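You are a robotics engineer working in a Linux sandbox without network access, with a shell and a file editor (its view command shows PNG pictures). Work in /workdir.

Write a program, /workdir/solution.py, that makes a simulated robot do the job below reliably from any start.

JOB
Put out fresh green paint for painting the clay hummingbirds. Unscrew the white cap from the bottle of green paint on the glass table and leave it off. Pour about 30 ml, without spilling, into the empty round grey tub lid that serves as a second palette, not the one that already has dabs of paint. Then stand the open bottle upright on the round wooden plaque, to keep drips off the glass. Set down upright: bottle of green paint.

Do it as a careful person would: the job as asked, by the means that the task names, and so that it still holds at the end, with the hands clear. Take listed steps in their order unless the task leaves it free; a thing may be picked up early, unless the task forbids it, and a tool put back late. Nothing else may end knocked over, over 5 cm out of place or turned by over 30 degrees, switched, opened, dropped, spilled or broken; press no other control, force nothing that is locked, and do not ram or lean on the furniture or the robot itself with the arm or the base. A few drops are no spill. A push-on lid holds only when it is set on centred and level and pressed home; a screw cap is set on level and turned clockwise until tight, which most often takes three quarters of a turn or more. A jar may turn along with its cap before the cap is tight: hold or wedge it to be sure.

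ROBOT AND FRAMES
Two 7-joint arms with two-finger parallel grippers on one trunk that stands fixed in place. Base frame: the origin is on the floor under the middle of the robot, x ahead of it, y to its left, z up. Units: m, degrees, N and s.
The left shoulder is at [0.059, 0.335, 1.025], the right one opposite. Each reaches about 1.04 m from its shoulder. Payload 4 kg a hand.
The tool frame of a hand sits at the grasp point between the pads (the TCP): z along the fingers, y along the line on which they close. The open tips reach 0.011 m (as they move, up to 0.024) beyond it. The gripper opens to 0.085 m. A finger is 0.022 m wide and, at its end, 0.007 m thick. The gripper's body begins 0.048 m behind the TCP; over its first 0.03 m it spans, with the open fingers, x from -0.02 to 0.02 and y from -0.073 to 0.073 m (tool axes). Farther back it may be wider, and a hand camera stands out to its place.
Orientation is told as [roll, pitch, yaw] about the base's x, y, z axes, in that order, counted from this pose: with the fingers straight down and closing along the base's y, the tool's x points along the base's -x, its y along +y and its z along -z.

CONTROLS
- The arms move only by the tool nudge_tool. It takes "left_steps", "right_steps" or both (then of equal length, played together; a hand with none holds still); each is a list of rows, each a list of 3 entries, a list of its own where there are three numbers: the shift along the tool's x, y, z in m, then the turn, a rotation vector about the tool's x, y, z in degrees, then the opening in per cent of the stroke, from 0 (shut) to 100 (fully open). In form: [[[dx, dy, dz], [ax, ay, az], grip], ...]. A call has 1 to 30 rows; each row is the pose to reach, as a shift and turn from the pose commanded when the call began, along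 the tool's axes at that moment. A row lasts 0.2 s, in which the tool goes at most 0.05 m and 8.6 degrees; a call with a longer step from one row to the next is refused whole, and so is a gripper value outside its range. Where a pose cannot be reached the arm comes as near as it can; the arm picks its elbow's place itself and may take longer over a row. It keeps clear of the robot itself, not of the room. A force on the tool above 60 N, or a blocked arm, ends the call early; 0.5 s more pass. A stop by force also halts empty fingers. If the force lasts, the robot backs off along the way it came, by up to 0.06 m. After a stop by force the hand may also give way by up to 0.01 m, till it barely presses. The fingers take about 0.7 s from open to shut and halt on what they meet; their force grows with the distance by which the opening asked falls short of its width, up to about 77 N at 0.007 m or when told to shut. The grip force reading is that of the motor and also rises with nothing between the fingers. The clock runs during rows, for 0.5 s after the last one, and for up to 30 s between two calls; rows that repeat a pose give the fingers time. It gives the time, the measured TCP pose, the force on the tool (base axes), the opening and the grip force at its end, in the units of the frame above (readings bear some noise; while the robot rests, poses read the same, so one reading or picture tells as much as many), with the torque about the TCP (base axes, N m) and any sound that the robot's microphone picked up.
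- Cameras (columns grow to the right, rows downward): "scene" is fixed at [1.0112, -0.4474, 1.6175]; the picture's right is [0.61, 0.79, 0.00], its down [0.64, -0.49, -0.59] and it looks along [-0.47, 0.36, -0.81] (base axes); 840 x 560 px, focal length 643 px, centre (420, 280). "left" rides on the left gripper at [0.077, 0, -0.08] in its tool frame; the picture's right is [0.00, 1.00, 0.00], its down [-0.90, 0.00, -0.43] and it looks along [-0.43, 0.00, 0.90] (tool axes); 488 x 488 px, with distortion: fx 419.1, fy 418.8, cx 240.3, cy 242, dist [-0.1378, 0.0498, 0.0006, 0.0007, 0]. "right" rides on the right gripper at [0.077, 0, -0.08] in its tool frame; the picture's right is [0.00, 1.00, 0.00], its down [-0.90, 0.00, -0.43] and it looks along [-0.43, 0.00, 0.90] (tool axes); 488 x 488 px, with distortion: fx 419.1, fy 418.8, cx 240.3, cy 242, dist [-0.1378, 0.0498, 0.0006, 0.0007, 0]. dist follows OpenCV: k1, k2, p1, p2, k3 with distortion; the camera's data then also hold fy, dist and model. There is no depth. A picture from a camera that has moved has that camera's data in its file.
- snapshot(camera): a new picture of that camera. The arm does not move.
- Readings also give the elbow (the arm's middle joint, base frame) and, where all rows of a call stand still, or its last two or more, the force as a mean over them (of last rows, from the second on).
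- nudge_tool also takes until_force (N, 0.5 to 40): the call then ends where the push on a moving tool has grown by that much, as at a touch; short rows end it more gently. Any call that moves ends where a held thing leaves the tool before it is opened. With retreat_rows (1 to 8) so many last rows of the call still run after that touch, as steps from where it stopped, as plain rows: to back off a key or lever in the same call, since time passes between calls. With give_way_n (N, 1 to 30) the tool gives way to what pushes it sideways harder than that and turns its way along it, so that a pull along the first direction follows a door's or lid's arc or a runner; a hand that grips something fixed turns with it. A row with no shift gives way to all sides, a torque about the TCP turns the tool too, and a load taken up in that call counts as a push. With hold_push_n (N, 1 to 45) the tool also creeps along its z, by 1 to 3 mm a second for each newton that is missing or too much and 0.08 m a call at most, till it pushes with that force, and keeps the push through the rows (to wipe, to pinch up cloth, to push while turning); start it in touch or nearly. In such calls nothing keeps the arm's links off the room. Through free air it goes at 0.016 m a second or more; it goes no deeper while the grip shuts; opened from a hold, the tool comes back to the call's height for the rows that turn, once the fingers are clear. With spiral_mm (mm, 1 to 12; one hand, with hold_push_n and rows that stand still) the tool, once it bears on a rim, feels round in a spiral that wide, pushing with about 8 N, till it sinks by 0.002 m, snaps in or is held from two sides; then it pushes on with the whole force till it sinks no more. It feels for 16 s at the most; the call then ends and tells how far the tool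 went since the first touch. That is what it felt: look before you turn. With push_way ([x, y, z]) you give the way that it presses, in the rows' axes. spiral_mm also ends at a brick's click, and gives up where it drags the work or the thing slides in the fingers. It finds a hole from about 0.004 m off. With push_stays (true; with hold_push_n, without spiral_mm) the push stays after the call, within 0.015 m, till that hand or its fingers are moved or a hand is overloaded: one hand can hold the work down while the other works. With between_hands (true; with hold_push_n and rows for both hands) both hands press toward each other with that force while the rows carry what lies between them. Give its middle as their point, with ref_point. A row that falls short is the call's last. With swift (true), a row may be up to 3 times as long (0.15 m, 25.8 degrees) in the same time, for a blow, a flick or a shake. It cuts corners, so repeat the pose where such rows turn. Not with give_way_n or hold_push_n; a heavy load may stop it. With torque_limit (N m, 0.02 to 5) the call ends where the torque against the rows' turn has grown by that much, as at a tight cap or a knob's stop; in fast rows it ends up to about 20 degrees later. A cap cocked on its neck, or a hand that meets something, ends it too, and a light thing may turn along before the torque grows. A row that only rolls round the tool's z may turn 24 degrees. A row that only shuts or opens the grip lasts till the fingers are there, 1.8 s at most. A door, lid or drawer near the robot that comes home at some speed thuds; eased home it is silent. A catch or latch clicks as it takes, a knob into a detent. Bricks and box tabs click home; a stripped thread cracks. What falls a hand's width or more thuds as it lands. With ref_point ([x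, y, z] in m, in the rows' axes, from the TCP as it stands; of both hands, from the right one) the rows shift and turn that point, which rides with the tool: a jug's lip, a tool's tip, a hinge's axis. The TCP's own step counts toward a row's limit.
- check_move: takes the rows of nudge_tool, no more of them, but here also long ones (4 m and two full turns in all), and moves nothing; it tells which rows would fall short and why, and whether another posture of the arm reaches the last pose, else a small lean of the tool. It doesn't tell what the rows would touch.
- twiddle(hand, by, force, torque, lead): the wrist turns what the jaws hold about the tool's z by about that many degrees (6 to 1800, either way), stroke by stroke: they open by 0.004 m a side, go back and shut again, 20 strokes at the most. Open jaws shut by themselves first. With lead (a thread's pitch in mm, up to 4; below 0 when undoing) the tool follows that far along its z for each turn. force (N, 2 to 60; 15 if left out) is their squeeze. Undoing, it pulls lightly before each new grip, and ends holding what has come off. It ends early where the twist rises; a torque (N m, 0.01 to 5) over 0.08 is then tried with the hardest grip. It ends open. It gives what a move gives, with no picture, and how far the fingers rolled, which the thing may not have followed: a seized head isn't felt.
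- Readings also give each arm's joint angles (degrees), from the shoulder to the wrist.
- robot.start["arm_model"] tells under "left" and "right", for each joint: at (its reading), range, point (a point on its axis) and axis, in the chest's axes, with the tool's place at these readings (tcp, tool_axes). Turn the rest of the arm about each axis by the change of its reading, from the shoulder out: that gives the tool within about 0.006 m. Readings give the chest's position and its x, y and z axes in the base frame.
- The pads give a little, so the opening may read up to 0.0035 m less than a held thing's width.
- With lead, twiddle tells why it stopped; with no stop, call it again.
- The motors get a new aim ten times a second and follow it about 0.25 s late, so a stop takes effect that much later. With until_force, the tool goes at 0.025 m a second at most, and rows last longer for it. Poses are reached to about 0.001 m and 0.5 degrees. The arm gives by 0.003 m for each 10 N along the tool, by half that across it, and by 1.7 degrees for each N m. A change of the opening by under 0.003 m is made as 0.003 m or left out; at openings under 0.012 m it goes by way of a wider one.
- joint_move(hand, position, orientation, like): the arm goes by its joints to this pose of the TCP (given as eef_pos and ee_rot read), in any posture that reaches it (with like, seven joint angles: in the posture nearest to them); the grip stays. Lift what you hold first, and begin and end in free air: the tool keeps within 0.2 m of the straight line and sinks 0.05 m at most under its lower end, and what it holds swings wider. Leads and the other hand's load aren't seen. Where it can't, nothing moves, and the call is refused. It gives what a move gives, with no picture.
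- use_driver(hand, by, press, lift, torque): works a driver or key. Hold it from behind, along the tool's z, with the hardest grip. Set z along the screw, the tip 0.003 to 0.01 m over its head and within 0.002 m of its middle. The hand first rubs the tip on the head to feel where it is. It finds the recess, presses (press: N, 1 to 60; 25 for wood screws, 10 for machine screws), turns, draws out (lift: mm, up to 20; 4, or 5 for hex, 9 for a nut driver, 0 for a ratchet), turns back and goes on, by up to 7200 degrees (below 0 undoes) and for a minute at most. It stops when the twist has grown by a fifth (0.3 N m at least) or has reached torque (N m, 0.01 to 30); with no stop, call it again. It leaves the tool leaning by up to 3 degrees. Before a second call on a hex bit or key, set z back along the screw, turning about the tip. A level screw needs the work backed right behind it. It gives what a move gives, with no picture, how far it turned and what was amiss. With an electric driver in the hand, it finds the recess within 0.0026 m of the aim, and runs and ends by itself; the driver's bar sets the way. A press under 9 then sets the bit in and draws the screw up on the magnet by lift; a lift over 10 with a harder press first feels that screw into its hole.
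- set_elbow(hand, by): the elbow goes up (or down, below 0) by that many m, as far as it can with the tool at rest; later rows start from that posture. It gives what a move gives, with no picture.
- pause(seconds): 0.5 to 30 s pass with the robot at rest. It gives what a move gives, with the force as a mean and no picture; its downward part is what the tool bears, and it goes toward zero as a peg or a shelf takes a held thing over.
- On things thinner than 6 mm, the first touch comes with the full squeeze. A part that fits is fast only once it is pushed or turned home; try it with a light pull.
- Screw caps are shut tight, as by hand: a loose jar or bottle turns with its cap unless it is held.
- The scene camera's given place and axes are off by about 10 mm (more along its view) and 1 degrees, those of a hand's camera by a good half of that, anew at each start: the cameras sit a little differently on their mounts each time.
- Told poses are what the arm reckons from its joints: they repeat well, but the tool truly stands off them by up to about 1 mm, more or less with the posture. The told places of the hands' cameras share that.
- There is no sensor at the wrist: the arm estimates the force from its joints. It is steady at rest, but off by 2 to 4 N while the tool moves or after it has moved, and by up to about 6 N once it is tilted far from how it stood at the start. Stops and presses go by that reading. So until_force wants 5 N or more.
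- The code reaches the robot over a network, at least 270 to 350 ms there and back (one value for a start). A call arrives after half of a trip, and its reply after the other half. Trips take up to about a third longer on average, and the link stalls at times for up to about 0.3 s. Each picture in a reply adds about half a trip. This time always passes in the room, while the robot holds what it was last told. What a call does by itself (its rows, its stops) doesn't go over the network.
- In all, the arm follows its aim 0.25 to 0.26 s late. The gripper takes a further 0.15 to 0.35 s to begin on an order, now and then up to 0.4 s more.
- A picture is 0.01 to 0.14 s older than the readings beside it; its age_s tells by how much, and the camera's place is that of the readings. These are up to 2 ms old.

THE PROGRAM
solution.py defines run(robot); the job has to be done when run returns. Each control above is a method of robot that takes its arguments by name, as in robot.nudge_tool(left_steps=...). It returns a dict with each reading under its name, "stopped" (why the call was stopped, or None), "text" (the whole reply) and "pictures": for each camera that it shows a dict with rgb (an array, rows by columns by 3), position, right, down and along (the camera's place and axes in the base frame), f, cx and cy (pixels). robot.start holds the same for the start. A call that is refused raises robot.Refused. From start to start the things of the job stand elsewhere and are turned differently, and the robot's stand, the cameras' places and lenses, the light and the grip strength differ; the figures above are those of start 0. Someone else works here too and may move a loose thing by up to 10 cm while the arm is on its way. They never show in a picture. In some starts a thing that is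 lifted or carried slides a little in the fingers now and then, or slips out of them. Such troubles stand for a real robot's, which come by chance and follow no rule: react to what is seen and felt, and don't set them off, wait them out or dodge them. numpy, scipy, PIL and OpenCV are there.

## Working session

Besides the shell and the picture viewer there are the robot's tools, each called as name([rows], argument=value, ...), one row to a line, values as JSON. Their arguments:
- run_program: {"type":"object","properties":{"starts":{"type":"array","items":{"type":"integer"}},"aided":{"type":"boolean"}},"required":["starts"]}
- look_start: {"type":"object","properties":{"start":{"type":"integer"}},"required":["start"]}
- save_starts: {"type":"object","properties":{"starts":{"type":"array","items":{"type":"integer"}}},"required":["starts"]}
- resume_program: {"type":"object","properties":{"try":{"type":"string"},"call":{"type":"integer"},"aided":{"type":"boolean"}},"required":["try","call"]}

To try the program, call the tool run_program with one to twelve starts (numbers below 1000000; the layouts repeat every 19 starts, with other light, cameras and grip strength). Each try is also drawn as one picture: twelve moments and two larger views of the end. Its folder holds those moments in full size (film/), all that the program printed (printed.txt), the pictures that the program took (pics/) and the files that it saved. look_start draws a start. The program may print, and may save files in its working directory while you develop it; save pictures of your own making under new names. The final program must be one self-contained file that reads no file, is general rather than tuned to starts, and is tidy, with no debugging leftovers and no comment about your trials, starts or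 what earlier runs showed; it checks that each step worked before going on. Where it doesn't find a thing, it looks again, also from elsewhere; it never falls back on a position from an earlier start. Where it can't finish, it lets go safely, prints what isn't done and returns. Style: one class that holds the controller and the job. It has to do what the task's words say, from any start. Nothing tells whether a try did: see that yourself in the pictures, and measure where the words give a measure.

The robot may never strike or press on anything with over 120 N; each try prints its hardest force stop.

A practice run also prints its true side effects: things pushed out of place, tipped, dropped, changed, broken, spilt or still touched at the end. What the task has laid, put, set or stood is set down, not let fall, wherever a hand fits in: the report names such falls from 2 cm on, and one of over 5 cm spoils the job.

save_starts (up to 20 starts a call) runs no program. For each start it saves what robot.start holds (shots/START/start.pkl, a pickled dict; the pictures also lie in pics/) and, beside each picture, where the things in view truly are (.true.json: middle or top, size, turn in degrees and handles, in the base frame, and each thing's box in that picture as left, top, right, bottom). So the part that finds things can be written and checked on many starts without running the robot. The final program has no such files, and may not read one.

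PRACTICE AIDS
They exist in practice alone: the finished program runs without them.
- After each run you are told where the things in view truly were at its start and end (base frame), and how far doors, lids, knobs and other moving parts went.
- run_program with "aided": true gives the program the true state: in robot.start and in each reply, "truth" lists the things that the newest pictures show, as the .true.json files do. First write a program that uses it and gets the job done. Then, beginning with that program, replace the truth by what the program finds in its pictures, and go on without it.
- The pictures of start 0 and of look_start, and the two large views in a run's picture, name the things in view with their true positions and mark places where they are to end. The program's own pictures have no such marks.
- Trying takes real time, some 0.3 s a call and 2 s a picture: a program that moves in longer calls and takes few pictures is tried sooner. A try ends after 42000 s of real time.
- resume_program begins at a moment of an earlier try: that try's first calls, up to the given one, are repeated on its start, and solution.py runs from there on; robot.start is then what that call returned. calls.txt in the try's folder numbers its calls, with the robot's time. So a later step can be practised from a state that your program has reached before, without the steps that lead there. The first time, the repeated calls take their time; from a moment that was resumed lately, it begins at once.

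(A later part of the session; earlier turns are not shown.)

run_program(starts=[57,58,59,60,61,62,63,64,65,66,67,68], aided=true)

```text
start 57: the program ran to its end; ended at 258 s after 132 calls; force stops 0; side effects: none; picture: runs/016_start57/film.png
truly, at the start (base frame, m): bottle of green paint middle [0.643, 0.093, 0.801], turned -91.0 degrees; spare tub lid middle [0.668, 0.294, 0.745], turned -1.0 degrees; round wooden plaque middle [0.696, -0.409, 0.746], turned 95.0 degrees; bottle cap middle [0.643, 0.093, 0.857], turned -91.0 degrees
truly, at the end (base frame, m): bottle of green paint middle [0.696, -0.404, 0.813], turned -93.0 degrees; spare tub lid middle [0.668, 0.294, 0.745], turned -1.0 degrees; round wooden plaque middle [0.696, -0.409, 0.746], turned 95.0 degrees; bottle cap middle [0.908, -0.23, 0.857], turned -100.0 degrees; bottle cap middle [0.905, -0.295, 0.857], turned -80.0 degrees; bottle of orange paint middle [0.908, -0.23, 0.801], turned -100.0 degrees; bottle of yellow paint middle [0.905, -0.295, 0.801], turned -80.0 degrees; bottle cap middle [0.962, -0.285, 0.857], turned -70.0 degrees; used-up paint tub middle [0.9, -0.605, 0.755], turned 20.0 degrees; turntable plate middle [0.97, -0.48, 0.787], turned to -0.0 degrees (shut 0.0, open 360.0); bottle of blue paint middle [0.962, -0.285, 0.801], turned -70.0 degrees; painting turntable middle [0.97, -0.48, 0.76], turned 0.0 degrees
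truly, parts that move: turntable plate turns from 0 (shut) to 360 (open) degrees: -0 at the start, -0 to -0 on the way, -0 at the end; ink pad lid turns from 0 (shut) to 180 (open) degrees: -0 at the start, -0 to -0 on the way, -0 at the end
Done, with about 33 ml of paint in the lid.

start 58: the program ran to its end; ended at 275 s after 142 calls; force stops 0; side effects: none; picture: runs/016_start58/film.png
truly, at the start (base frame, m): bottle of green paint middle [0.731, -0.215, 0.801], turned -50.0 degrees; spare tub lid middle [0.902, 0.04, 0.745], turned -168.0 degrees; round wooden plaque middle [0.742, -0.367, 0.746], turned 3.0 degrees; bottle cap middle [0.731, -0.215, 0.857], turned -50.0 degrees
truly, at the end (base frame, m): bottle of green paint middle [0.741, -0.365, 0.813], turned -27.0 degrees; spare tub lid middle [0.902, 0.04, 0.745], turned -168.0 degrees; round wooden plaque middle [0.742, -0.367, 0.746], turned 3.0 degrees; bottle cap middle [0.955, -0.295, 0.857], turned -80.0 degrees; bottle cap middle [0.958, -0.23, 0.857], turned -100.0 degrees; bottle of yellow paint middle [0.955, -0.295, 0.801], turned -80.0 degrees; bottle of orange paint middle [0.958, -0.23, 0.801], turned -100.0 degrees; bottle cap middle [1.012, -0.285, 0.857], turned -70.0 degrees; bottle of blue paint middle [1.012, -0.285, 0.801], turned -70.0 degrees; turntable plate middle [1.02, -0.48, 0.787], turned to -0.0 degrees (shut 0.0, open 360.0); used-up paint tub middle [0.95, -0.605, 0.755], turned 20.0 degrees; painting turntable middle [1.02, -0.48, 0.76], turned 0.0 degrees
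truly, parts that move: turntable plate turns from 0 (shut) to 360 (open) degrees: -0 at the start, -0 to -0 on the way, -0 at the end; ink pad lid turns from 0 (shut) to 180 (open) degrees: -0 at the start, -0 to -0 on the way, -0 at the end
Done, with about 30 ml of paint in the lid.

start 59: the program ran to its end; ended at 266 s after 132 calls; force stops 0; side effects: none; picture: runs/016_start59/film.png
truly, at the start (base frame, m): bottle of green paint middle [0.691, -0.131, 0.801], turned 73.0 degrees; spare tub lid middle [0.797, 0.203, 0.745], turned -165.0 degrees; round wooden plaque middle [0.794, -0.351, 0.746], turned 90.0 degrees; bottle cap middle [0.691, -0.131, 0.857], turned 73.0 degrees
truly, at the end (base frame, m): bottle of green paint middle [0.796, -0.348, 0.813], turned 76.0 degrees; spare tub lid middle [0.797, 0.203, 0.745], turned -165.0 degrees; round wooden plaque middle [0.794, -0.351, 0.746], turned 90.0 degrees; bottle cap middle [0.958, -0.18, 0.857], turned -100.0 degrees; bottle cap middle [0.955, -0.245, 0.857], turned -80.0 degrees; bottle of orange paint middle [0.958, -0.18, 0.801], turned -100.0 degrees; bottle cap middle [1.012, -0.235, 0.857], turned -70.0 degrees; bottle of yellow paint middle [0.955, -0.245, 0.801], turned -80.0 degrees; bottle of blue paint middle [1.012, -0.235, 0.801], turned -70.0 degrees; turntable plate middle [1.02, -0.43, 0.787], turned to -0.0 degrees (shut 0.0, open 360.0); used-up paint tub middle [0.95, -0.555, 0.755], turned 20.0 degrees; painting turntable middle [1.02, -0.43, 0.76], turned 0.0 degrees
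truly, parts that move: turntable plate turns from 0 (shut) to 360 (open) degrees: -0 at the start, -0 to -0 on the way, -0 at the end; ink pad lid turns from 0 (shut) to 180 (open) degrees: -0 at the start, -0 to -0 on the way, -0 at the end
Done, with about 30 ml of paint in the lid.

start 60: the program ran to its end; ended at 276 s after 140 calls; force stops 0; side effects: none; picture: runs/016_start60/film.png
truly, at the start (base frame, m): bottle of green paint middle [0.672, 0.145, 0.801], turned -142.0 degrees; spare tub lid middle [0.843, -0.069, 0.745], turned 33.0 degrees; round wooden plaque middle [0.678, -0.312, 0.746], turned -158.0 degrees; bottle cap middle [0.672, 0.145, 0.857], turned -142.0 degrees
truly, at the end (base frame, m): bottle of green paint middle [0.676, -0.308, 0.813], turned -134.0 degrees; spare tub lid middle [0.843, -0.069, 0.745], turned 33.0 degrees; round wooden plaque middle [0.678, -0.312, 0.746], turned -158.0 degrees; bottle cap middle [0.905, -0.295, 0.857], turned -80.0 degrees; bottle cap middle [0.908, -0.23, 0.857], turned -100.0 degrees; bottle of yellow paint middle [0.905, -0.295, 0.801], turned -80.0 degrees; bottle of orange paint middle [0.908, -0.23, 0.801], turned -100.0 degrees; bottle cap middle [0.962, -0.285, 0.857], turned -70.0 degrees; bottle of blue paint middle [0.962, -0.285, 0.801], turned -70.0 degrees; turntable plate middle [0.97, -0.48, 0.787], turned to -0.0 degrees (shut 0.0, open 360.0); used-up paint tub middle [0.9, -0.605, 0.755], turned 20.0 degrees; painting turntable middle [0.97, -0.48, 0.76], turned 0.0 degrees
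truly, parts that move: turntable plate turns from 0 (shut) to 360 (open) degrees: -0 at the start, -0 to -0 on the way, -0 at the end
Done, with about 30 ml of paint in the lid.

start 61: the program ran to its end; ended at 287 s after 141 calls; force stops 0; side effects: none; picture: runs/016_start61/film.png
truly, at the start (base frame, m): bottle of green paint middle [0.869, 0.038, 0.801], turned -60.0 degrees; spare tub lid middle [0.756, 0.342, 0.745], turned -44.0 degrees; round wooden plaque middle [0.756, -0.266, 0.746], turned 4.0 degrees; bottle cap middle [0.869, 0.038, 0.857], turned -60.0 degrees
truly, at the end (base frame, m): bottle of green paint middle [0.759, -0.265, 0.813], turned -84.0 degrees; spare tub lid middle [0.756, 0.342, 0.745], turned -44.0 degrees; round wooden plaque middle [0.756, -0.266, 0.746], turned 4.0 degrees; bottle cap middle [0.905, -0.195, 0.857], turned -80.0 degrees; bottle cap middle [0.908, -0.13, 0.857], turned -100.0 degrees; bottle of yellow paint middle [0.905, -0.195, 0.801], turned -80.0 degrees; bottle of orange paint middle [0.908, -0.13, 0.801], turned -100.0 degrees; bottle cap middle [0.962, -0.185, 0.857], turned -70.0 degrees; bottle of blue paint middle [0.962, -0.185, 0.801], turned -70.0 degrees; turntable plate middle [0.97, -0.38, 0.787], turned to -0.0 degrees (shut 0.0, open 360.0); painting turntable middle [0.97, -0.38, 0.76], turned 0.0 degrees; used-up paint tub middle [0.9, -0.505, 0.755], turned 20.0 degrees; bottle cap middle [0.624, 0.23, 0.749], turned -97.0 degrees
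truly, parts that move: turntable plate turns from 0 (shut) to 360 (open) degrees: -0 at the start, -0 to -0 on the way, -0 at the end; ink pad lid turns from 0 (shut) to 180 (open) degrees: -0 at the start, -0 to -0 on the way, -0 at the end
Done, with about 30 ml of paint in the lid.

start 62: the program ran to its end; ended at 275 s after 132 calls; force stops 0; side effects: none; picture: runs/016_start62/film.png
truly, at the start (base frame, m): bottle of green paint middle [0.674, -0.033, 0.801], turned 139.0 degrees; spare tub lid middle [0.761, 0.254, 0.745], turned -109.0 degrees; round wooden plaque middle [0.81, -0.143, 0.746], turned 156.0 degrees; bottle cap middle [0.674, -0.033, 0.857], turned 139.0 degrees; bottle cap middle [0.905, -0.245, 0.857], turned -80.0 degrees; bottle cap middle [0.908, -0.18, 0.857], turned -100.0 degrees
truly, at the end (base frame, m): bottle of green paint middle [0.808, -0.141, 0.813], turned 144.0 degrees; spare tub lid middle [0.761, 0.254, 0.745], turned -109.0 degrees; round wooden plaque middle [0.81, -0.143, 0.746], turned 156.0 degrees; bottle cap middle [0.908, -0.18, 0.857], turned -100.0 degrees; bottle cap middle [0.905, -0.245, 0.857], turned -80.0 degrees; bottle of orange paint middle [0.908, -0.18, 0.801], turned -100.0 degrees; bottle of yellow paint middle [0.905, -0.245, 0.801], turned -80.0 degrees; bottle cap middle [0.962, -0.235, 0.857], turned -70.0 degrees; bottle of blue paint middle [0.962, -0.235, 0.801], turned -70.0 degrees; bottle cap middle [0.628, 0.169, 0.749], turned -130.0 degrees; wooden stirring stick middle [0.918, 0.239, 0.814], turned 8.0 degrees; brush jar middle [0.93, 0.23, 0.797], turned 0.0 degrees; bare clay hummingbird middle [1.023, 0.13, 0.764], turned -160.0 degrees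; turntable plate middle [0.97, -0.43, 0.787], turned to -0.0 degrees (shut 0.0, open 360.0); pot lid middle [0.925, 0.38, 0.787], turned -90.0 degrees; painting turntable middle [0.97, -0.43, 0.76], turned 0.0 degrees
truly, parts that move: turntable plate turns from 0 (shut) to 360 (open) degrees: -0 at the start, -0 to -0 on the way, -0 at the end
Done, with about 31 ml of paint in the lid.

start 63: the program ran to its end; ended at 267 s after 131 calls; force stops 0; side effects: none; picture: runs/016_start63/film.png
truly, at the start (base frame, m): bottle of green paint middle [0.805, -0.06, 0.801], turned -81.0 degrees; spare tub lid middle [0.804, 0.061, 0.745], turned -9.0 degrees; round wooden plaque middle [0.767, -0.296, 0.746], turned -8.0 degrees
truly, at the end (base frame, m): bottle of green paint middle [0.768, -0.296, 0.813], turned -112.0 degrees; spare tub lid middle [0.804, 0.061, 0.745], turned -9.0 degrees; round wooden plaque middle [0.767, -0.296, 0.746], turned -8.0 degrees; bottle cap middle [0.958, -0.18, 0.857], turned -100.0 degrees; bottle cap middle [0.955, -0.245, 0.857], turned -80.0 degrees; bottle of yellow paint middle [0.955, -0.245, 0.801], turned -80.0 degrees; bottle of orange paint middle [0.958, -0.18, 0.801], turned -100.0 degrees; bottle cap middle [1.012, -0.235, 0.857], turned -70.0 degrees; bottle of blue paint middle [1.012, -0.235, 0.801], turned -70.0 degrees; turntable plate middle [1.02, -0.43, 0.787], turned to -0.0 degrees (shut 0.0, open 360.0); painting turntable middle [1.02, -0.43, 0.76], turned 0.0 degrees; bottle cap middle [0.711, 0.26, 0.749], turned -118.0 degrees; used-up paint tub middle [0.95, -0.555, 0.755], turned 20.0 degrees
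truly, parts that move: turntable plate turns from 0 (shut) to 360 (open) degrees: -0 at the start, -0 to -0 on the way, -0 at the end; ink pad lid turns from 0 (shut) to 180 (open) degrees: -0 at the start, -0 to -0 on the way, -0 at the end
Done, with about 31 ml of paint in the lid.

start 64: the program ran to its end; ended at 277 s after 140 calls; force stops 0; side effects: none; picture: runs/016_start64/film.png
truly, at the start (base frame, m): bottle of green paint middle [0.703, 0.05, 0.801], turned 27.0 degrees; spare tub lid middle [0.808, 0.169, 0.745], turned 88.0 degrees; round wooden plaque middle [0.733, -0.214, 0.746], turned -46.0 degrees; bottle cap middle [0.703, 0.05, 0.857], turned 27.0 degrees
truly, at the end (base frame, m): bottle of green paint middle [0.735, -0.212, 0.813], turned 5.0 degrees; spare tub lid middle [0.808, 0.169, 0.745], turned 88.0 degrees; round wooden plaque middle [0.733, -0.214, 0.746], turned -46.0 degrees; bottle cap middle [0.958, -0.18, 0.857], turned -100.0 degrees; bottle cap middle [0.955, -0.245, 0.857], turned -80.0 degrees; bottle of orange paint middle [0.958, -0.18, 0.801], turned -100.0 degrees; bottle of yellow paint middle [0.955, -0.245, 0.801], turned -80.0 degrees; bottle cap middle [0.677, 0.249, 0.749], turned -16.0 degrees; bottle cap middle [1.012, -0.235, 0.857], turned -70.0 degrees; wooden stirring stick middle [0.968, 0.239, 0.814], turned 8.0 degrees; bottle of blue paint middle [1.012, -0.235, 0.801], turned -70.0 degrees; brush jar middle [0.98, 0.23, 0.797], turned 0.0 degrees
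truly, parts that move: turntable plate turns from 0 (shut) to 360 (open) degrees: -0 at the start, -0 to -0 on the way, -0 at the end
Done, with about 31 ml of paint in the lid.

start 65: the program ran to its end; ended at 267 s after 132 calls; force stops 0; side effects: none; picture: runs/016_start65/film.png
truly, at the start (base frame, m): bottle of green paint middle [0.729, -0.008, 0.801], turned -114.0 degrees; spare tub lid middle [0.78, 0.309, 0.745], turned -56.0 degrees; round wooden plaque middle [0.803, -0.107, 0.746], turned 175.0 degrees; bottle cap middle [0.729, -0.008, 0.857], turned -114.0 degrees; bottle cap middle [0.905, -0.245, 0.857], turned -80.0 degrees; bottle cap middle [0.908, -0.18, 0.857], turned -100.0 degrees
truly, at the end (base frame, m): bottle of green paint middle [0.803, -0.105, 0.813], turned -122.0 degrees; spare tub lid middle [0.78, 0.309, 0.745], turned -56.0 degrees; round wooden plaque middle [0.803, -0.107, 0.746], turned 175.0 degrees; bottle cap middle [0.908, -0.18, 0.857], turned -100.0 degrees; bottle cap middle [0.905, -0.245, 0.857], turned -80.0 degrees; bottle of orange paint middle [0.908, -0.18, 0.801], turned -100.0 degrees; bottle of yellow paint middle [0.905, -0.245, 0.801], turned -80.0 degrees; bottle cap middle [0.962, -0.235, 0.857], turned -70.0 degrees; bottle cap middle [0.624, 0.189, 0.749], turned -166.0 degrees; wooden stirring stick middle [0.918, 0.239, 0.814], turned 8.0 degrees; bottle of blue paint middle [0.962, -0.235, 0.801], turned -70.0 degrees; brush jar middle [0.93, 0.23, 0.797], turned 0.0 degrees; bare clay hummingbird middle [1.023, 0.13, 0.764], turned -160.0 degrees; pot lid middle [0.925, 0.38, 0.787], turned -90.0 degrees; pot of red paint middle [0.925, 0.38, 0.765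], turned -90.0 degrees; turntable plate middle [0.97, -0.43, 0.787], turned to -0.0 degrees (shut 0.0, open 360.0)
truly, parts that move: turntable plate turns from 0 (shut) to 360 (open) degrees: -0 at the start, -0 to -0 on the way, -0 at the end
Done, with about 31 ml of paint in the lid.

start 66: the program ran to its end; ended at 255 s after 118 calls; force stops 0; side effects: none; picture: runs/016_start66/film.png
truly, at the start (base frame, m): bottle of green paint middle [0.68, 0.092, 0.801], turned -62.0 degrees; spare tub lid middle [0.789, -0.045, 0.745], turned -50.0 degrees; round wooden plaque middle [0.754, -0.239, 0.746], turned -133.0 degrees; bottle cap middle [0.68, 0.092, 0.857], turned -62.0 degrees
truly, at the end (base frame, m): bottle of green paint middle [0.755, -0.238, 0.813], turned -91.0 degrees; spare tub lid middle [0.789, -0.045, 0.745], turned -50.0 degrees; round wooden plaque middle [0.754, -0.239, 0.746], turned -133.0 degrees; bottle cap middle [0.908, -0.23, 0.857], turned -100.0 degrees; bottle cap middle [0.905, -0.295, 0.857], turned -80.0 degrees; bottle of orange paint middle [0.908, -0.23, 0.801], turned -100.0 degrees; bottle of yellow paint middle [0.905, -0.295, 0.801], turned -80.0 degrees; bottle cap middle [0.962, -0.285, 0.857], turned -70.0 degrees; bottle of blue paint middle [0.962, -0.285, 0.801], turned -70.0 degrees; bottle cap middle [0.659, 0.219, 0.749], turned -120.0 degrees; wooden stirring stick middle [0.918, 0.189, 0.814], turned 8.0 degrees; brush jar middle [0.93, 0.18, 0.797], turned 0.0 degrees; turntable plate middle [0.97, -0.48, 0.787], turned to -0.0 degrees (shut 0.0, open 360.0); bare clay hummingbird middle [1.023, 0.08, 0.764], turned -160.0 degrees
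truly, parts that move: turntable plate turns from 0 (shut) to 360 (open) degrees: -0 at the start, -0 to -0 on the way, -0 at the end
Done, with about 30 ml of paint in the lid.

start 67: the program ran to its end; ended at 286 s after 137 calls; force stops 0; side effects: none; picture: runs/016_start67/film.png
truly, at the start (base frame, m): bottle of green paint middle [0.633, -0.015, 0.801], turned 151.0 degrees; spare tub lid middle [0.811, 0.03, 0.745], turned -88.0 degrees; round wooden plaque middle [0.667, -0.146, 0.746], turned 7.0 degrees; bottle cap middle [0.633, -0.015, 0.857], turned 151.0 degrees
truly, at the end (base frame, m): bottle of green paint middle [0.67, -0.144, 0.813], turned 128.0 degrees; spare tub lid middle [0.811, 0.03, 0.745], turned -88.0 degrees; round wooden plaque middle [0.667, -0.146, 0.746], turned 7.0 degrees; bottle cap middle [0.649, 0.11, 0.749], turned -147.0 degrees; wooden stirring stick middle [0.918, 0.189, 0.814], turned 8.0 degrees; brush jar middle [0.93, 0.18, 0.797], turned 0.0 degrees; bottle cap middle [0.908, -0.23, 0.857], turned -100.0 degrees; bottle cap middle [0.905, -0.295, 0.857], turned -80.0 degrees; bottle of orange paint middle [0.908, -0.23, 0.801], turned -100.0 degrees; bottle of yellow paint middle [0.905, -0.295, 0.801], turned -80.0 degrees; pot lid middle [0.925, 0.33, 0.787], turned -90.0 degrees; bottle cap middle [0.962, -0.285, 0.857], turned -70.0 degrees; bare clay hummingbird middle [1.023, 0.08, 0.764], turned -160.0 degrees; pot of red paint middle [0.925, 0.33, 0.765], turned -90.0 degrees
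Done, with about 30 ml of paint in the lid.

start 68: the program ran to its end; ended at 258 s after 124 calls; force stops 0; side effects: none; picture: runs/016_start68/film.png
truly, at the start (base frame, m): bottle of green paint middle [0.635, 0.04, 0.801], turned -52.0 degrees; spare tub lid middle [0.733, 0.266, 0.745], turned -73.0 degrees; round wooden plaque middle [0.638, -0.334, 0.746], turned 116.0 degrees; bottle cap middle [0.635, 0.04, 0.857], turned -52.0 degrees
truly, at the end (base frame, m): bottle of green paint middle [0.637, -0.328, 0.813], turned -31.0 degrees; spare tub lid middle [0.733, 0.266, 0.745], turned -73.0 degrees; round wooden plaque middle [0.638, -0.334, 0.746], turned 116.0 degrees; bottle cap middle [0.855, -0.295, 0.857], turned -80.0 degrees; bottle of yellow paint middle [0.855, -0.295, 0.801], turned -80.0 degrees; bottle cap middle [0.858, -0.23, 0.857], turned -100.0 degrees; bottle of orange paint middle [0.858, -0.23, 0.801], turned -100.0 degrees; bottle cap middle [0.912, -0.285, 0.857], turned -70.0 degrees; bottle of blue paint middle [0.912, -0.285, 0.801], turned -70.0 degrees; turntable plate middle [0.92, -0.48, 0.787], turned to -0.0 degrees (shut 0.0, open 360.0); used-up paint tub middle [0.85, -0.605, 0.755], turned 20.0 degrees; painting turntable middle [0.92, -0.48, 0.76], turned 0.0 degrees; bottle cap middle [0.589, 0.17, 0.749], turned -98.0 degrees
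truly, parts that move: turntable plate turns from 0 (shut) to 360 (open) degrees: -0 at the start, -0 to -0 on the way, -0 at the end
Done, with about 31 ml of paint in the lid.
```

```bash
cd /workdir; cat runs/016_start57/log.txt | cut -c1-200; grep -h -E "EXC|STOP|SOUND" runs/016_*/log.txt | cut -c1-200 | sort | uniq -c | sort -rn | head -40
```

```text
> survey 0.0 call 0
  sight #0 left lid True [0.6601, 0.3012, 0.74]  err [-7.9, 7.2] [(0.82, 0.93), (0.22, 0.38)]
  sight #1 right lid False [0.6601, 0.3012, 0.74] moved 0.0 err  [(0.0, 0.0)]
  sight #0 left plaque False None  err  [(0.1, 0.21), (0.08, 0.19)]
  sight #1 right plaque True [0.6983, -0.4167, 0.74]  err [2.3, -7.7] [(0.44, 0.64), (0.17, 0.28)]
  sight #0 left bottle True [0.6365, 0.0987, 0.74]  err [-6.5, 5.7] [(0.48, 0.66)]
  sight #1 right bottle False [0.6365, 0.0987, 0.74] moved 0.0 err  [(0.0, 0.12)]
> uncap 22.6 call 4
  > approach 22.6 call 4 right
    sight #2 right bottle True [0.6429, 0.094, 0.74] moved 7.9 err [-0.1, 1.0] [(0.62, 0.73), (0.62, 0.73)]
    sight #3 right bottle True [0.6424, 0.0937, 0.74] moved 0.6 err [-0.6, 0.7] [(0.52, 0.7), (0.52, 0.69)]
    sight #4 right bottle True [0.6415, 0.0932, 0.74] moved 1.1 err [-1.5, 0.2] [(0.67, 0.82), (0.66, 0.82)]
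    sight #5 right bottle True [0.6409, 0.0931, 0.74] moved 0.6 err [-2.1, 0.1] [(0.59, 0.75), (0.58, 0.75)]
    sight #6 right bottle True [0.6406, 0.0931, 0.74] moved 0.3 err [-2.4, 0.1] [(0.46, 0.68), (0.45, 0.67)]
  > close_on_bottle 45.7 call 16 right
    sight #7 right bottle True [0.6404, 0.0942, 0.74] moved 0.7 err [-1.6, -0.8] [(0.32, 0.61), (0.32, 0.6)]
    hold #8 48.1 op 0.0425 slid [-0.4, -1.1, 0.3] lean [0.0, 0.3, -0.0] [0.59] err [-1.8, -0.7, -0.3] tilt 0.3 0
  > reach_for_cap 48.1 call 19 left
    sight #9 left bottle True [0.6419, 0.0948, 0.74] moved 1.5 err [-0.1, -0.2] [(0.29, 0.72), (0.29, 0.71)]
    sight #10 left bottle True [0.6431, 0.0962, 0.74] moved 1.9 err [0.1, 1.2] [(0.33, 0.65), (0.32, 0.64)]
    sight #11 right bottle True [0.6431, 0.0962, 0.74] moved 0.0 err [1.1, 1.2] [(0.32, 0.61), (0.32, 0.61)]
  > unscrew 70.6 call 28 left
    STOP twiddle 105.7 it has come off its thread and is still held
  > put_cap_down 108.0 call 31 left
    STOP nudge_tool 116.1 stopped in row 12 (left hand): the force on the tool changed by as much as was asked; the commanded pose now lies on the row's line, as far along as the tool got
    touch left -0.0001 [0.2, -1.5, 1.8]
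> pour 121.0 call 37
  > find 121.0 call 37 lid
    sight #13 left lid True [0.6666, 0.2951, 0.74] moved 0.6 err [-1.4, 1.1] [(0.94, 0.98), (0.94, 0.98)]
  > carry 131.7 call 40 [0.6712, 0.2851, 0.74]
    hold #14 134.0 op 0.0432 slid [-0.6, -0.9, 3.1] lean [0.0, 1.1, -0.0] [0.67] err [0.0, 0.1, 0.4] tilt 0.7 0
    hold #15 136.7 op 0.0425 slid [-0.2, -1.2, 3.3] lean [0.0, 0.7, -0.0] [0.66] err [0.6, 0.4, -0.1] tilt 0.1 1
    hold #16 139.3 op 0.0425 slid [-0.1, -1.0, 3.5] lean [0.0, 1.0, -0.0] [0.63] err [0.4, 0.2, -0.4] tilt 0.2 1
  hold #17 151.7 op 0.0425 slid [-0.5, -0.5, 4.3] lean [-0.0, -0.4, -0.0] [0.59] err [1.6, -0.6, -0.7] tilt 44.9 45
  sight #18 left lid True [0.6676, 0.2952, 0.74] moved 1.0 err [-0.4, 1.2] [(0.78, 0.9), (0.77, 0.9)]
  > dose 151.7 call 51 [0.6676, 0.2952, 0.74]
    paint #19 151.7 tilt 45.0 ml 0.0 area 0.0 (0.82, 0.91)
    paint #20 155.8 tilt 63.0 ml 0.0 area 0.0 (0.81, 0.91)
    hold #21 155.8 op 0.0425 slid [-0.0, -0.6, 3.7] lean [-0.0, -0.8, -0.0] [0.57] err [1.5, -0.4, -0.5] tilt 63.0 63
    paint #22 158.6 tilt 66.0 ml 0.0 area 0.0 (0.82, 0.91)
    hold #23 158.6 op 0.0425 slid [0.1, -0.5, 3.5] lean [-0.0, -0.6, -0.0] [0.59] err [1.0, -0.4, -0.3] tilt 66.2 66
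    paint #24 161.4 tilt 69.0 ml 0.0 area 0.0 (0.79, 0.89)
    hold #25 161.4 op 0.0425 slid [-0.2, -0.2, 3.5] lean [-0.0, -0.5, -0.0] [0.6] err [1.1, -0.1, -0.4] tilt 68.8 69
    paint #26 164.1 tilt 72.0 ml 0.0 area 0.0 (0.8, 0.9)
    hold #27 164.1 op 0.0425 slid [-0.4, -0.4, 3.5] lean [-0.0, -0.3, -0.0] [0.6] err [1.4, -0.1, -0.8] tilt 72.0 72
    paint #28 166.8 tilt 75.0 ml 0.0 area 0.0 (0.78, 0.88)
    hold #29 166.8 op 0.0425 slid [-0.2, 0.1, 3.5] lean [-0.0, -0.3, -0.0] [0.61] err [1.3, -0.3, -0.4] tilt 74.8 75
    paint #30 169.6 tilt 78.0 ml 0.0 area 0.0 (0.82, 0.91)
    hold #31 169.6 op 0.0425 slid [-0.3, -0.2, 3.5] lean [-0.0, -0.4, -0.0] [0.6] err [1.7, -1.0, -1.1] tilt 78.0 78
    paint #32 172.4 tilt 81.0 ml 0.0 area 0.0 (0.82, 0.91)
    hold #33 172.4 op 0.0425 slid [-0.2, -0.2, 3.4] lean [-0.0, -0.4, -0.0] [0.6] err [1.0, -0.7, -0.8] tilt 81.1 81
    paint #34 175.2 tilt 84.0 ml 0.0 area 0.0 (0.82, 0.89)
    hold #35 175.2 op 0.0425 slid [-0.2, -0.3, 3.2] lean [-0.0, -0.4, -0.0] [0.62] err [0.8, -0.3, -0.0] tilt 84.0 84
    paint #36 178.0 tilt 87.0 ml 0.0 area 0.0 (0.84, 0.9)
    hold #37 178.0 op 0.0425 slid [-0.3, -0.1, 3.6] lean [-0.0, -0.3, -0.0] [0.6] err [0.9, -1.2, -0.9] tilt 87.1 87
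    paint #38 180.8 tilt 90.0 ml 3.0 area 11.8 (0.81, 0.92)
    hold #39 180.8 op 0.0425 slid [-0.6, -0.2, 3.6] lean [-0.0, -0.4, -0.0] [0.6] err [1.7, -0.5, -1.1] tilt 89.8 90
    paint #40 183.6 tilt 91.2 ml 8.4 area 27.3 (0.82, 0.91)
    hold #41 183.6 op 0.0425 slid [-0.5, -0.3, 3.7] lean [-0.0, -0.5, -0.0] [0.61] err [1.7, -0.7, -1.1] tilt 91.2 91
    paint #42 186.4 tilt 91.8 ml 13.8 area 40.5 (0.81, 0.9)
    hold #43 186.4 op 0.0425 slid [-0.5, -0.5, 3.7] lean [-0.0, -0.3, -0.0] [0.59] err [2.2, -1.0, -0.3] tilt 91.8 92
    paint #44 189.3 tilt 92.5 ml 18.3 area 50.6 (0.77, 0.89)
    hold #45 189.3 op 0.0425 slid [-0.2, -0.5, 3.8] lean [-0.0, -0.6, -0.0] [0.57] err [1.4, -0.9, -0.8] tilt 92.7 93
    paint #46 192.0 tilt 93.3 ml 22.3 area 59.3 (0.73, 0.89)
    hold #47 192.0 op 0.0425 slid [-0.4, -0.4, 3.5] lean [-0.0, -0.5, -0.0] [0.59] err [1.1, -0.9, -1.1] tilt 93.2 93
    paint #48 194.8 tilt 93.4 ml 25.3 area 65.6 (0.73, 0.87)
    hold #49 194.8 op 0.0425 slid [-0.6, -0.4, 3.8] lean [-0.0, -0.6, -0.0] [0.58] err [1.4, -1.1, -1.1] tilt 93.3 93
    paint #50 197.6 tilt 93.7 ml 27.2 area 69.6 (0.74, 0.88)
    hold #51 197.6 op 0.0425 slid [-0.7, -0.2, 3.7] lean [-0.0, -0.4, -0.0] [0.58] err [1.9, -1.3, -0.2] tilt 93.7 94
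    paint #52 200.3 tilt 94.4 ml 29.8 area 74.8 (0.75, 0.9)
    paint #53 211.2 tilt 45.0 ml 33.0 area 81.1 (0.8, 0.91)
> stand_on_plaque 217.1 call 107
  > carry 217.1 call 107 [0.6944, -0.4105, 0.74] 18.2403
    hold #54 219.3 op 0.0425 slid [0.1, -1.4, 3.4] lean [-0.0, 0.8, 0.0] [0.65] err [0.5, 0.4, -0.6] tilt 1.2 0
    hold #55 222.0 op 0.0425 slid [-0.4, -1.7, 3.2] lean [-0.0, 1.1, 0.0] [0.67] err [-0.0, 0.8, 0.2] tilt 0.4 1
    hold #56 224.8 op 0.0425 slid [-0.6, -2.1, 2.6] lean [-0.0, 0.4, 0.0] [0.68] err [-0.3, 0.4, -0.1] tilt 0.5 1
    hold #57 227.6 op 0.0425 slid [-0.3, -2.0, 2.1] lean [-0.0, 0.7, -0.0] [0.66] err [0.5, 1.0, -0.5] tilt 0.1 1
    hold #58 230.3 op 0.0425 slid [-0.3, -1.4, 2.0] lean [-0.0, 0.5, -0.0] [0.65] err [-0.0, 0.6, 0.1] tilt 0.4 1
    hold #59 233.1 op 0.0425 slid [-0.3, -1.1, 2.2] lean [-0.0, 0.4, -0.0] [0.58] err [-0.5, 0.4, 0.3] tilt 0.3 1
  sight #60 left plaque True [0.6944, -0.4044, 0.74] moved 6.1 err [-1.6, 4.6] [(0.32, 0.61), (0.32, 0.61)]
  > set_down 242.7 call 122 [0.6944, -0.4044, 0.752]
    STOP nudge_tool 247.0 stopped in row 9 (right hand): the force on the tool changed by as much as was asked; the commanded pose now lies on the row's line, as far along as the tool got
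    touch right 0.0004 [0.9, 2.1, 0.0]
    hold #61 247.0 op 0.0425 slid [-0.3, -1.8, 2.6] lean [-0.0, 0.5, -0.0] [0.59] err [-0.0, 1.5, -0.2] tilt 0.2 1
  sight #62 left plaque True [0.6946, -0.4036, 0.74] moved 0.9 err [-1.4, 5.4] [(0.21, 0.61), (0.08, 0.31)]
  > release 247.0 call 126
  sight #63 left plaque True [0.6944, -0.4032, 0.74] moved 0.4 err [-1.6, 5.8] [(0.28, 0.65), (0.28, 0.65)]
  sight #64 right plaque True [0.6946, -0.4045, 0.74] moved 1.3 err [-1.4, 4.5] [(0.36, 0.63), (0.36, 0.63)]
  sight #63 left bottle True [0.6953, -0.4021, 0.752] moved 1.2 err [-0.7, 1.9] [(0.65, 0.69), (0.64, 0.68)]
  sight #64 right bottle True [0.6952, -0.4018, 0.752] moved 0.3 err [-0.8, 2.2] [(0.65, 0.73), (0.65, 0.73)]
end 257.7 front 0.638 {'lid': array([0.66841355, 0.29468262, 0.74      ]), 'plaque': array([ 0.69465433, -0.40457275,  0.74      ]), 'bottle': array([ 0.69517727, -0.40182998,  0.752     ]), 'cap': ar
      2     STOP nudge_tool 255.3 stopped in row 9 (right hand): the force on the tool changed by as much as was asked; the commanded pose now lies on the row's line, as far along as the tool got
      2     STOP nudge_tool 247.0 stopped in row 9 (right hand): the force on the tool changed by as much as was asked; the commanded pose now lies on the row's line, as far along as the tool got
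      2     STOP nudge_tool 124.3 stopped in row 12 (left hand): the force on the tool changed by as much as was asked; the commanded pose now lies on the row's line, as far along as the tool got
      1     STOP twiddle 143.2 it has come off its thread and is still held
      1     STOP twiddle 126.2 it has come off its thread and is still held
      1     STOP twiddle 116.8 it has come off its thread and is still held
      1     STOP twiddle 115.2 it has come off its thread and is still held
      1     STOP twiddle 113.4 it has come off its thread and is still held
      1     STOP twiddle 113.3 it has come off its thread and is still held
      1     STOP twiddle 113.2 it has come off its thread and is still held
      1     STOP twiddle 112.8 it has come off its thread and is still held
      1     STOP twiddle 108.3 it has come off its thread and is still held
      1     STOP twiddle 106.6 it has come off its thread and is still held
      1     STOP twiddle 106.4 it has come off its thread and is still held
      1     STOP twiddle 105.7 it has come off its thread and is still held
      1     STOP nudge_tool 59.4 stopped in row 9 (right hand): the force on the tool changed by as much as was asked; the commanded pose now lies on the row's line, as far along as the tool got
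      1     STOP nudge_tool 58.3 stopped in row 10 (right hand): the force on the tool changed by as much as was asked; the commanded pose now lies on the row's line, as far along as the tool got
      1     STOP nudge_tool 55.6 stopped in row 10 (right hand): the force on the tool changed by as much as was asked; the commanded pose now lies on the row's line, as far along as the tool got
      1     STOP nudge_tool 55.3 stopped in row 9 (right hand): the force on the tool changed by as much as was asked; the commanded pose now lies on the row's line, as far along as the tool got
      1     STOP nudge_tool 55.0 stopped in row 9 (right hand): the force on the tool changed by as much as was asked; the commanded pose now lies on the row's line, as far along as the tool got
      1     STOP nudge_tool 54.8 stopped in row 9 (right hand): the force on the tool changed by as much as was asked; the commanded pose now lies on the row's line, as far along as the tool got
      1     STOP nudge_tool 54.2 stopped in row 10 (right hand): the force on the tool changed by as much as was asked; the commanded pose now lies on the row's line, as far along as the tool got
      1     STOP nudge_tool 276.0 stopped in row 9 (right hand): the force on the tool changed by as much as was asked; the commanded pose now lies on the row's line, as far along as the tool got
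      1     STOP nudge_tool 275.0 stopped in row 8 (right hand): the force on the tool changed by as much as was asked; the commanded pose now lies on the row's line, as far along as the tool got
      1     STOP nudge_tool 266.5 stopped in row 9 (right hand): the force on the tool changed by as much as was asked; the commanded pose now lies on the row's line, as far along as the tool got
      1     STOP nudge_tool 265.0 stopped in row 9 (right hand): the force on the tool changed by as much as was asked; the commanded pose now lies on the row's line, as far along as the tool got
      1     STOP nudge_tool 263.1 stopped in row 9 (right hand): the force on the tool changed by as much as was asked; the commanded pose now lies on the row's line, as far along as the tool got
      1     STOP nudge_tool 262.9 stopped in row 9 (right hand): the force on the tool changed by as much as was asked; the commanded pose now lies on the row's line, as far along as the tool got
      1     STOP nudge_tool 253.0 stopped in row 10 (right hand): the force on the tool changed by as much as was asked; the commanded pose now lies on the row's line, as far along as the tool got
      1     STOP nudge_tool 243.2 stopped in row 9 (right hand): the force on the tool changed by as much as was asked; the commanded pose now lies on the row's line, as far along as the tool got
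      1     STOP nudge_tool 153.9 stopped in row 12 (left hand): the force on the tool changed by as much as was asked; the commanded pose now lies on the row's line, as far along as the tool got
      1     STOP nudge_tool 137.1 stopped in row 12 (left hand): the force on the tool changed by as much as was asked; the commanded pose now lies on the row's line, as far along as the tool got
      1     STOP nudge_tool 127.5 stopped in row 12 (left hand): the force on the tool changed by as much as was asked; the commanded pose now lies on the row's line, as far along as the tool got
      1     STOP nudge_tool 125.8 stopped in row 13 (left hand): the force on the tool changed by as much as was asked; the commanded pose now lies on the row's line, as far along as the tool got
      1     STOP nudge_tool 124.0 stopped in row 12 (left hand): the force on the tool changed by as much as was asked; the commanded pose now lies on the row's line, as far along as the tool got
      1     STOP nudge_tool 123.6 stopped in row 13 (left hand): the force on the tool changed by as much as was asked; the commanded pose now lies on the row's line, as far along as the tool got
      1     STOP nudge_tool 119.1 stopped in row 11 (left hand): the force on the tool changed by as much as was asked; the commanded pose now lies on the row's line, as far along as the tool got
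      1     STOP nudge_tool 117.3 stopped in row 11 (left hand): the force on the tool changed by as much as was asked; the commanded pose now lies on the row's line, as far along as the tool got
      1     STOP nudge_tool 117.2 stopped in row 12 (left hand): the force on the tool changed by as much as was asked; the commanded pose now lies on the row's line, as far along as the tool got
      1     STOP nudge_tool 116.1 stopped in row 12 (left hand): the force on the tool changed by as much as was asked; the commanded pose now lies on the row's line, as far along as the tool got
```

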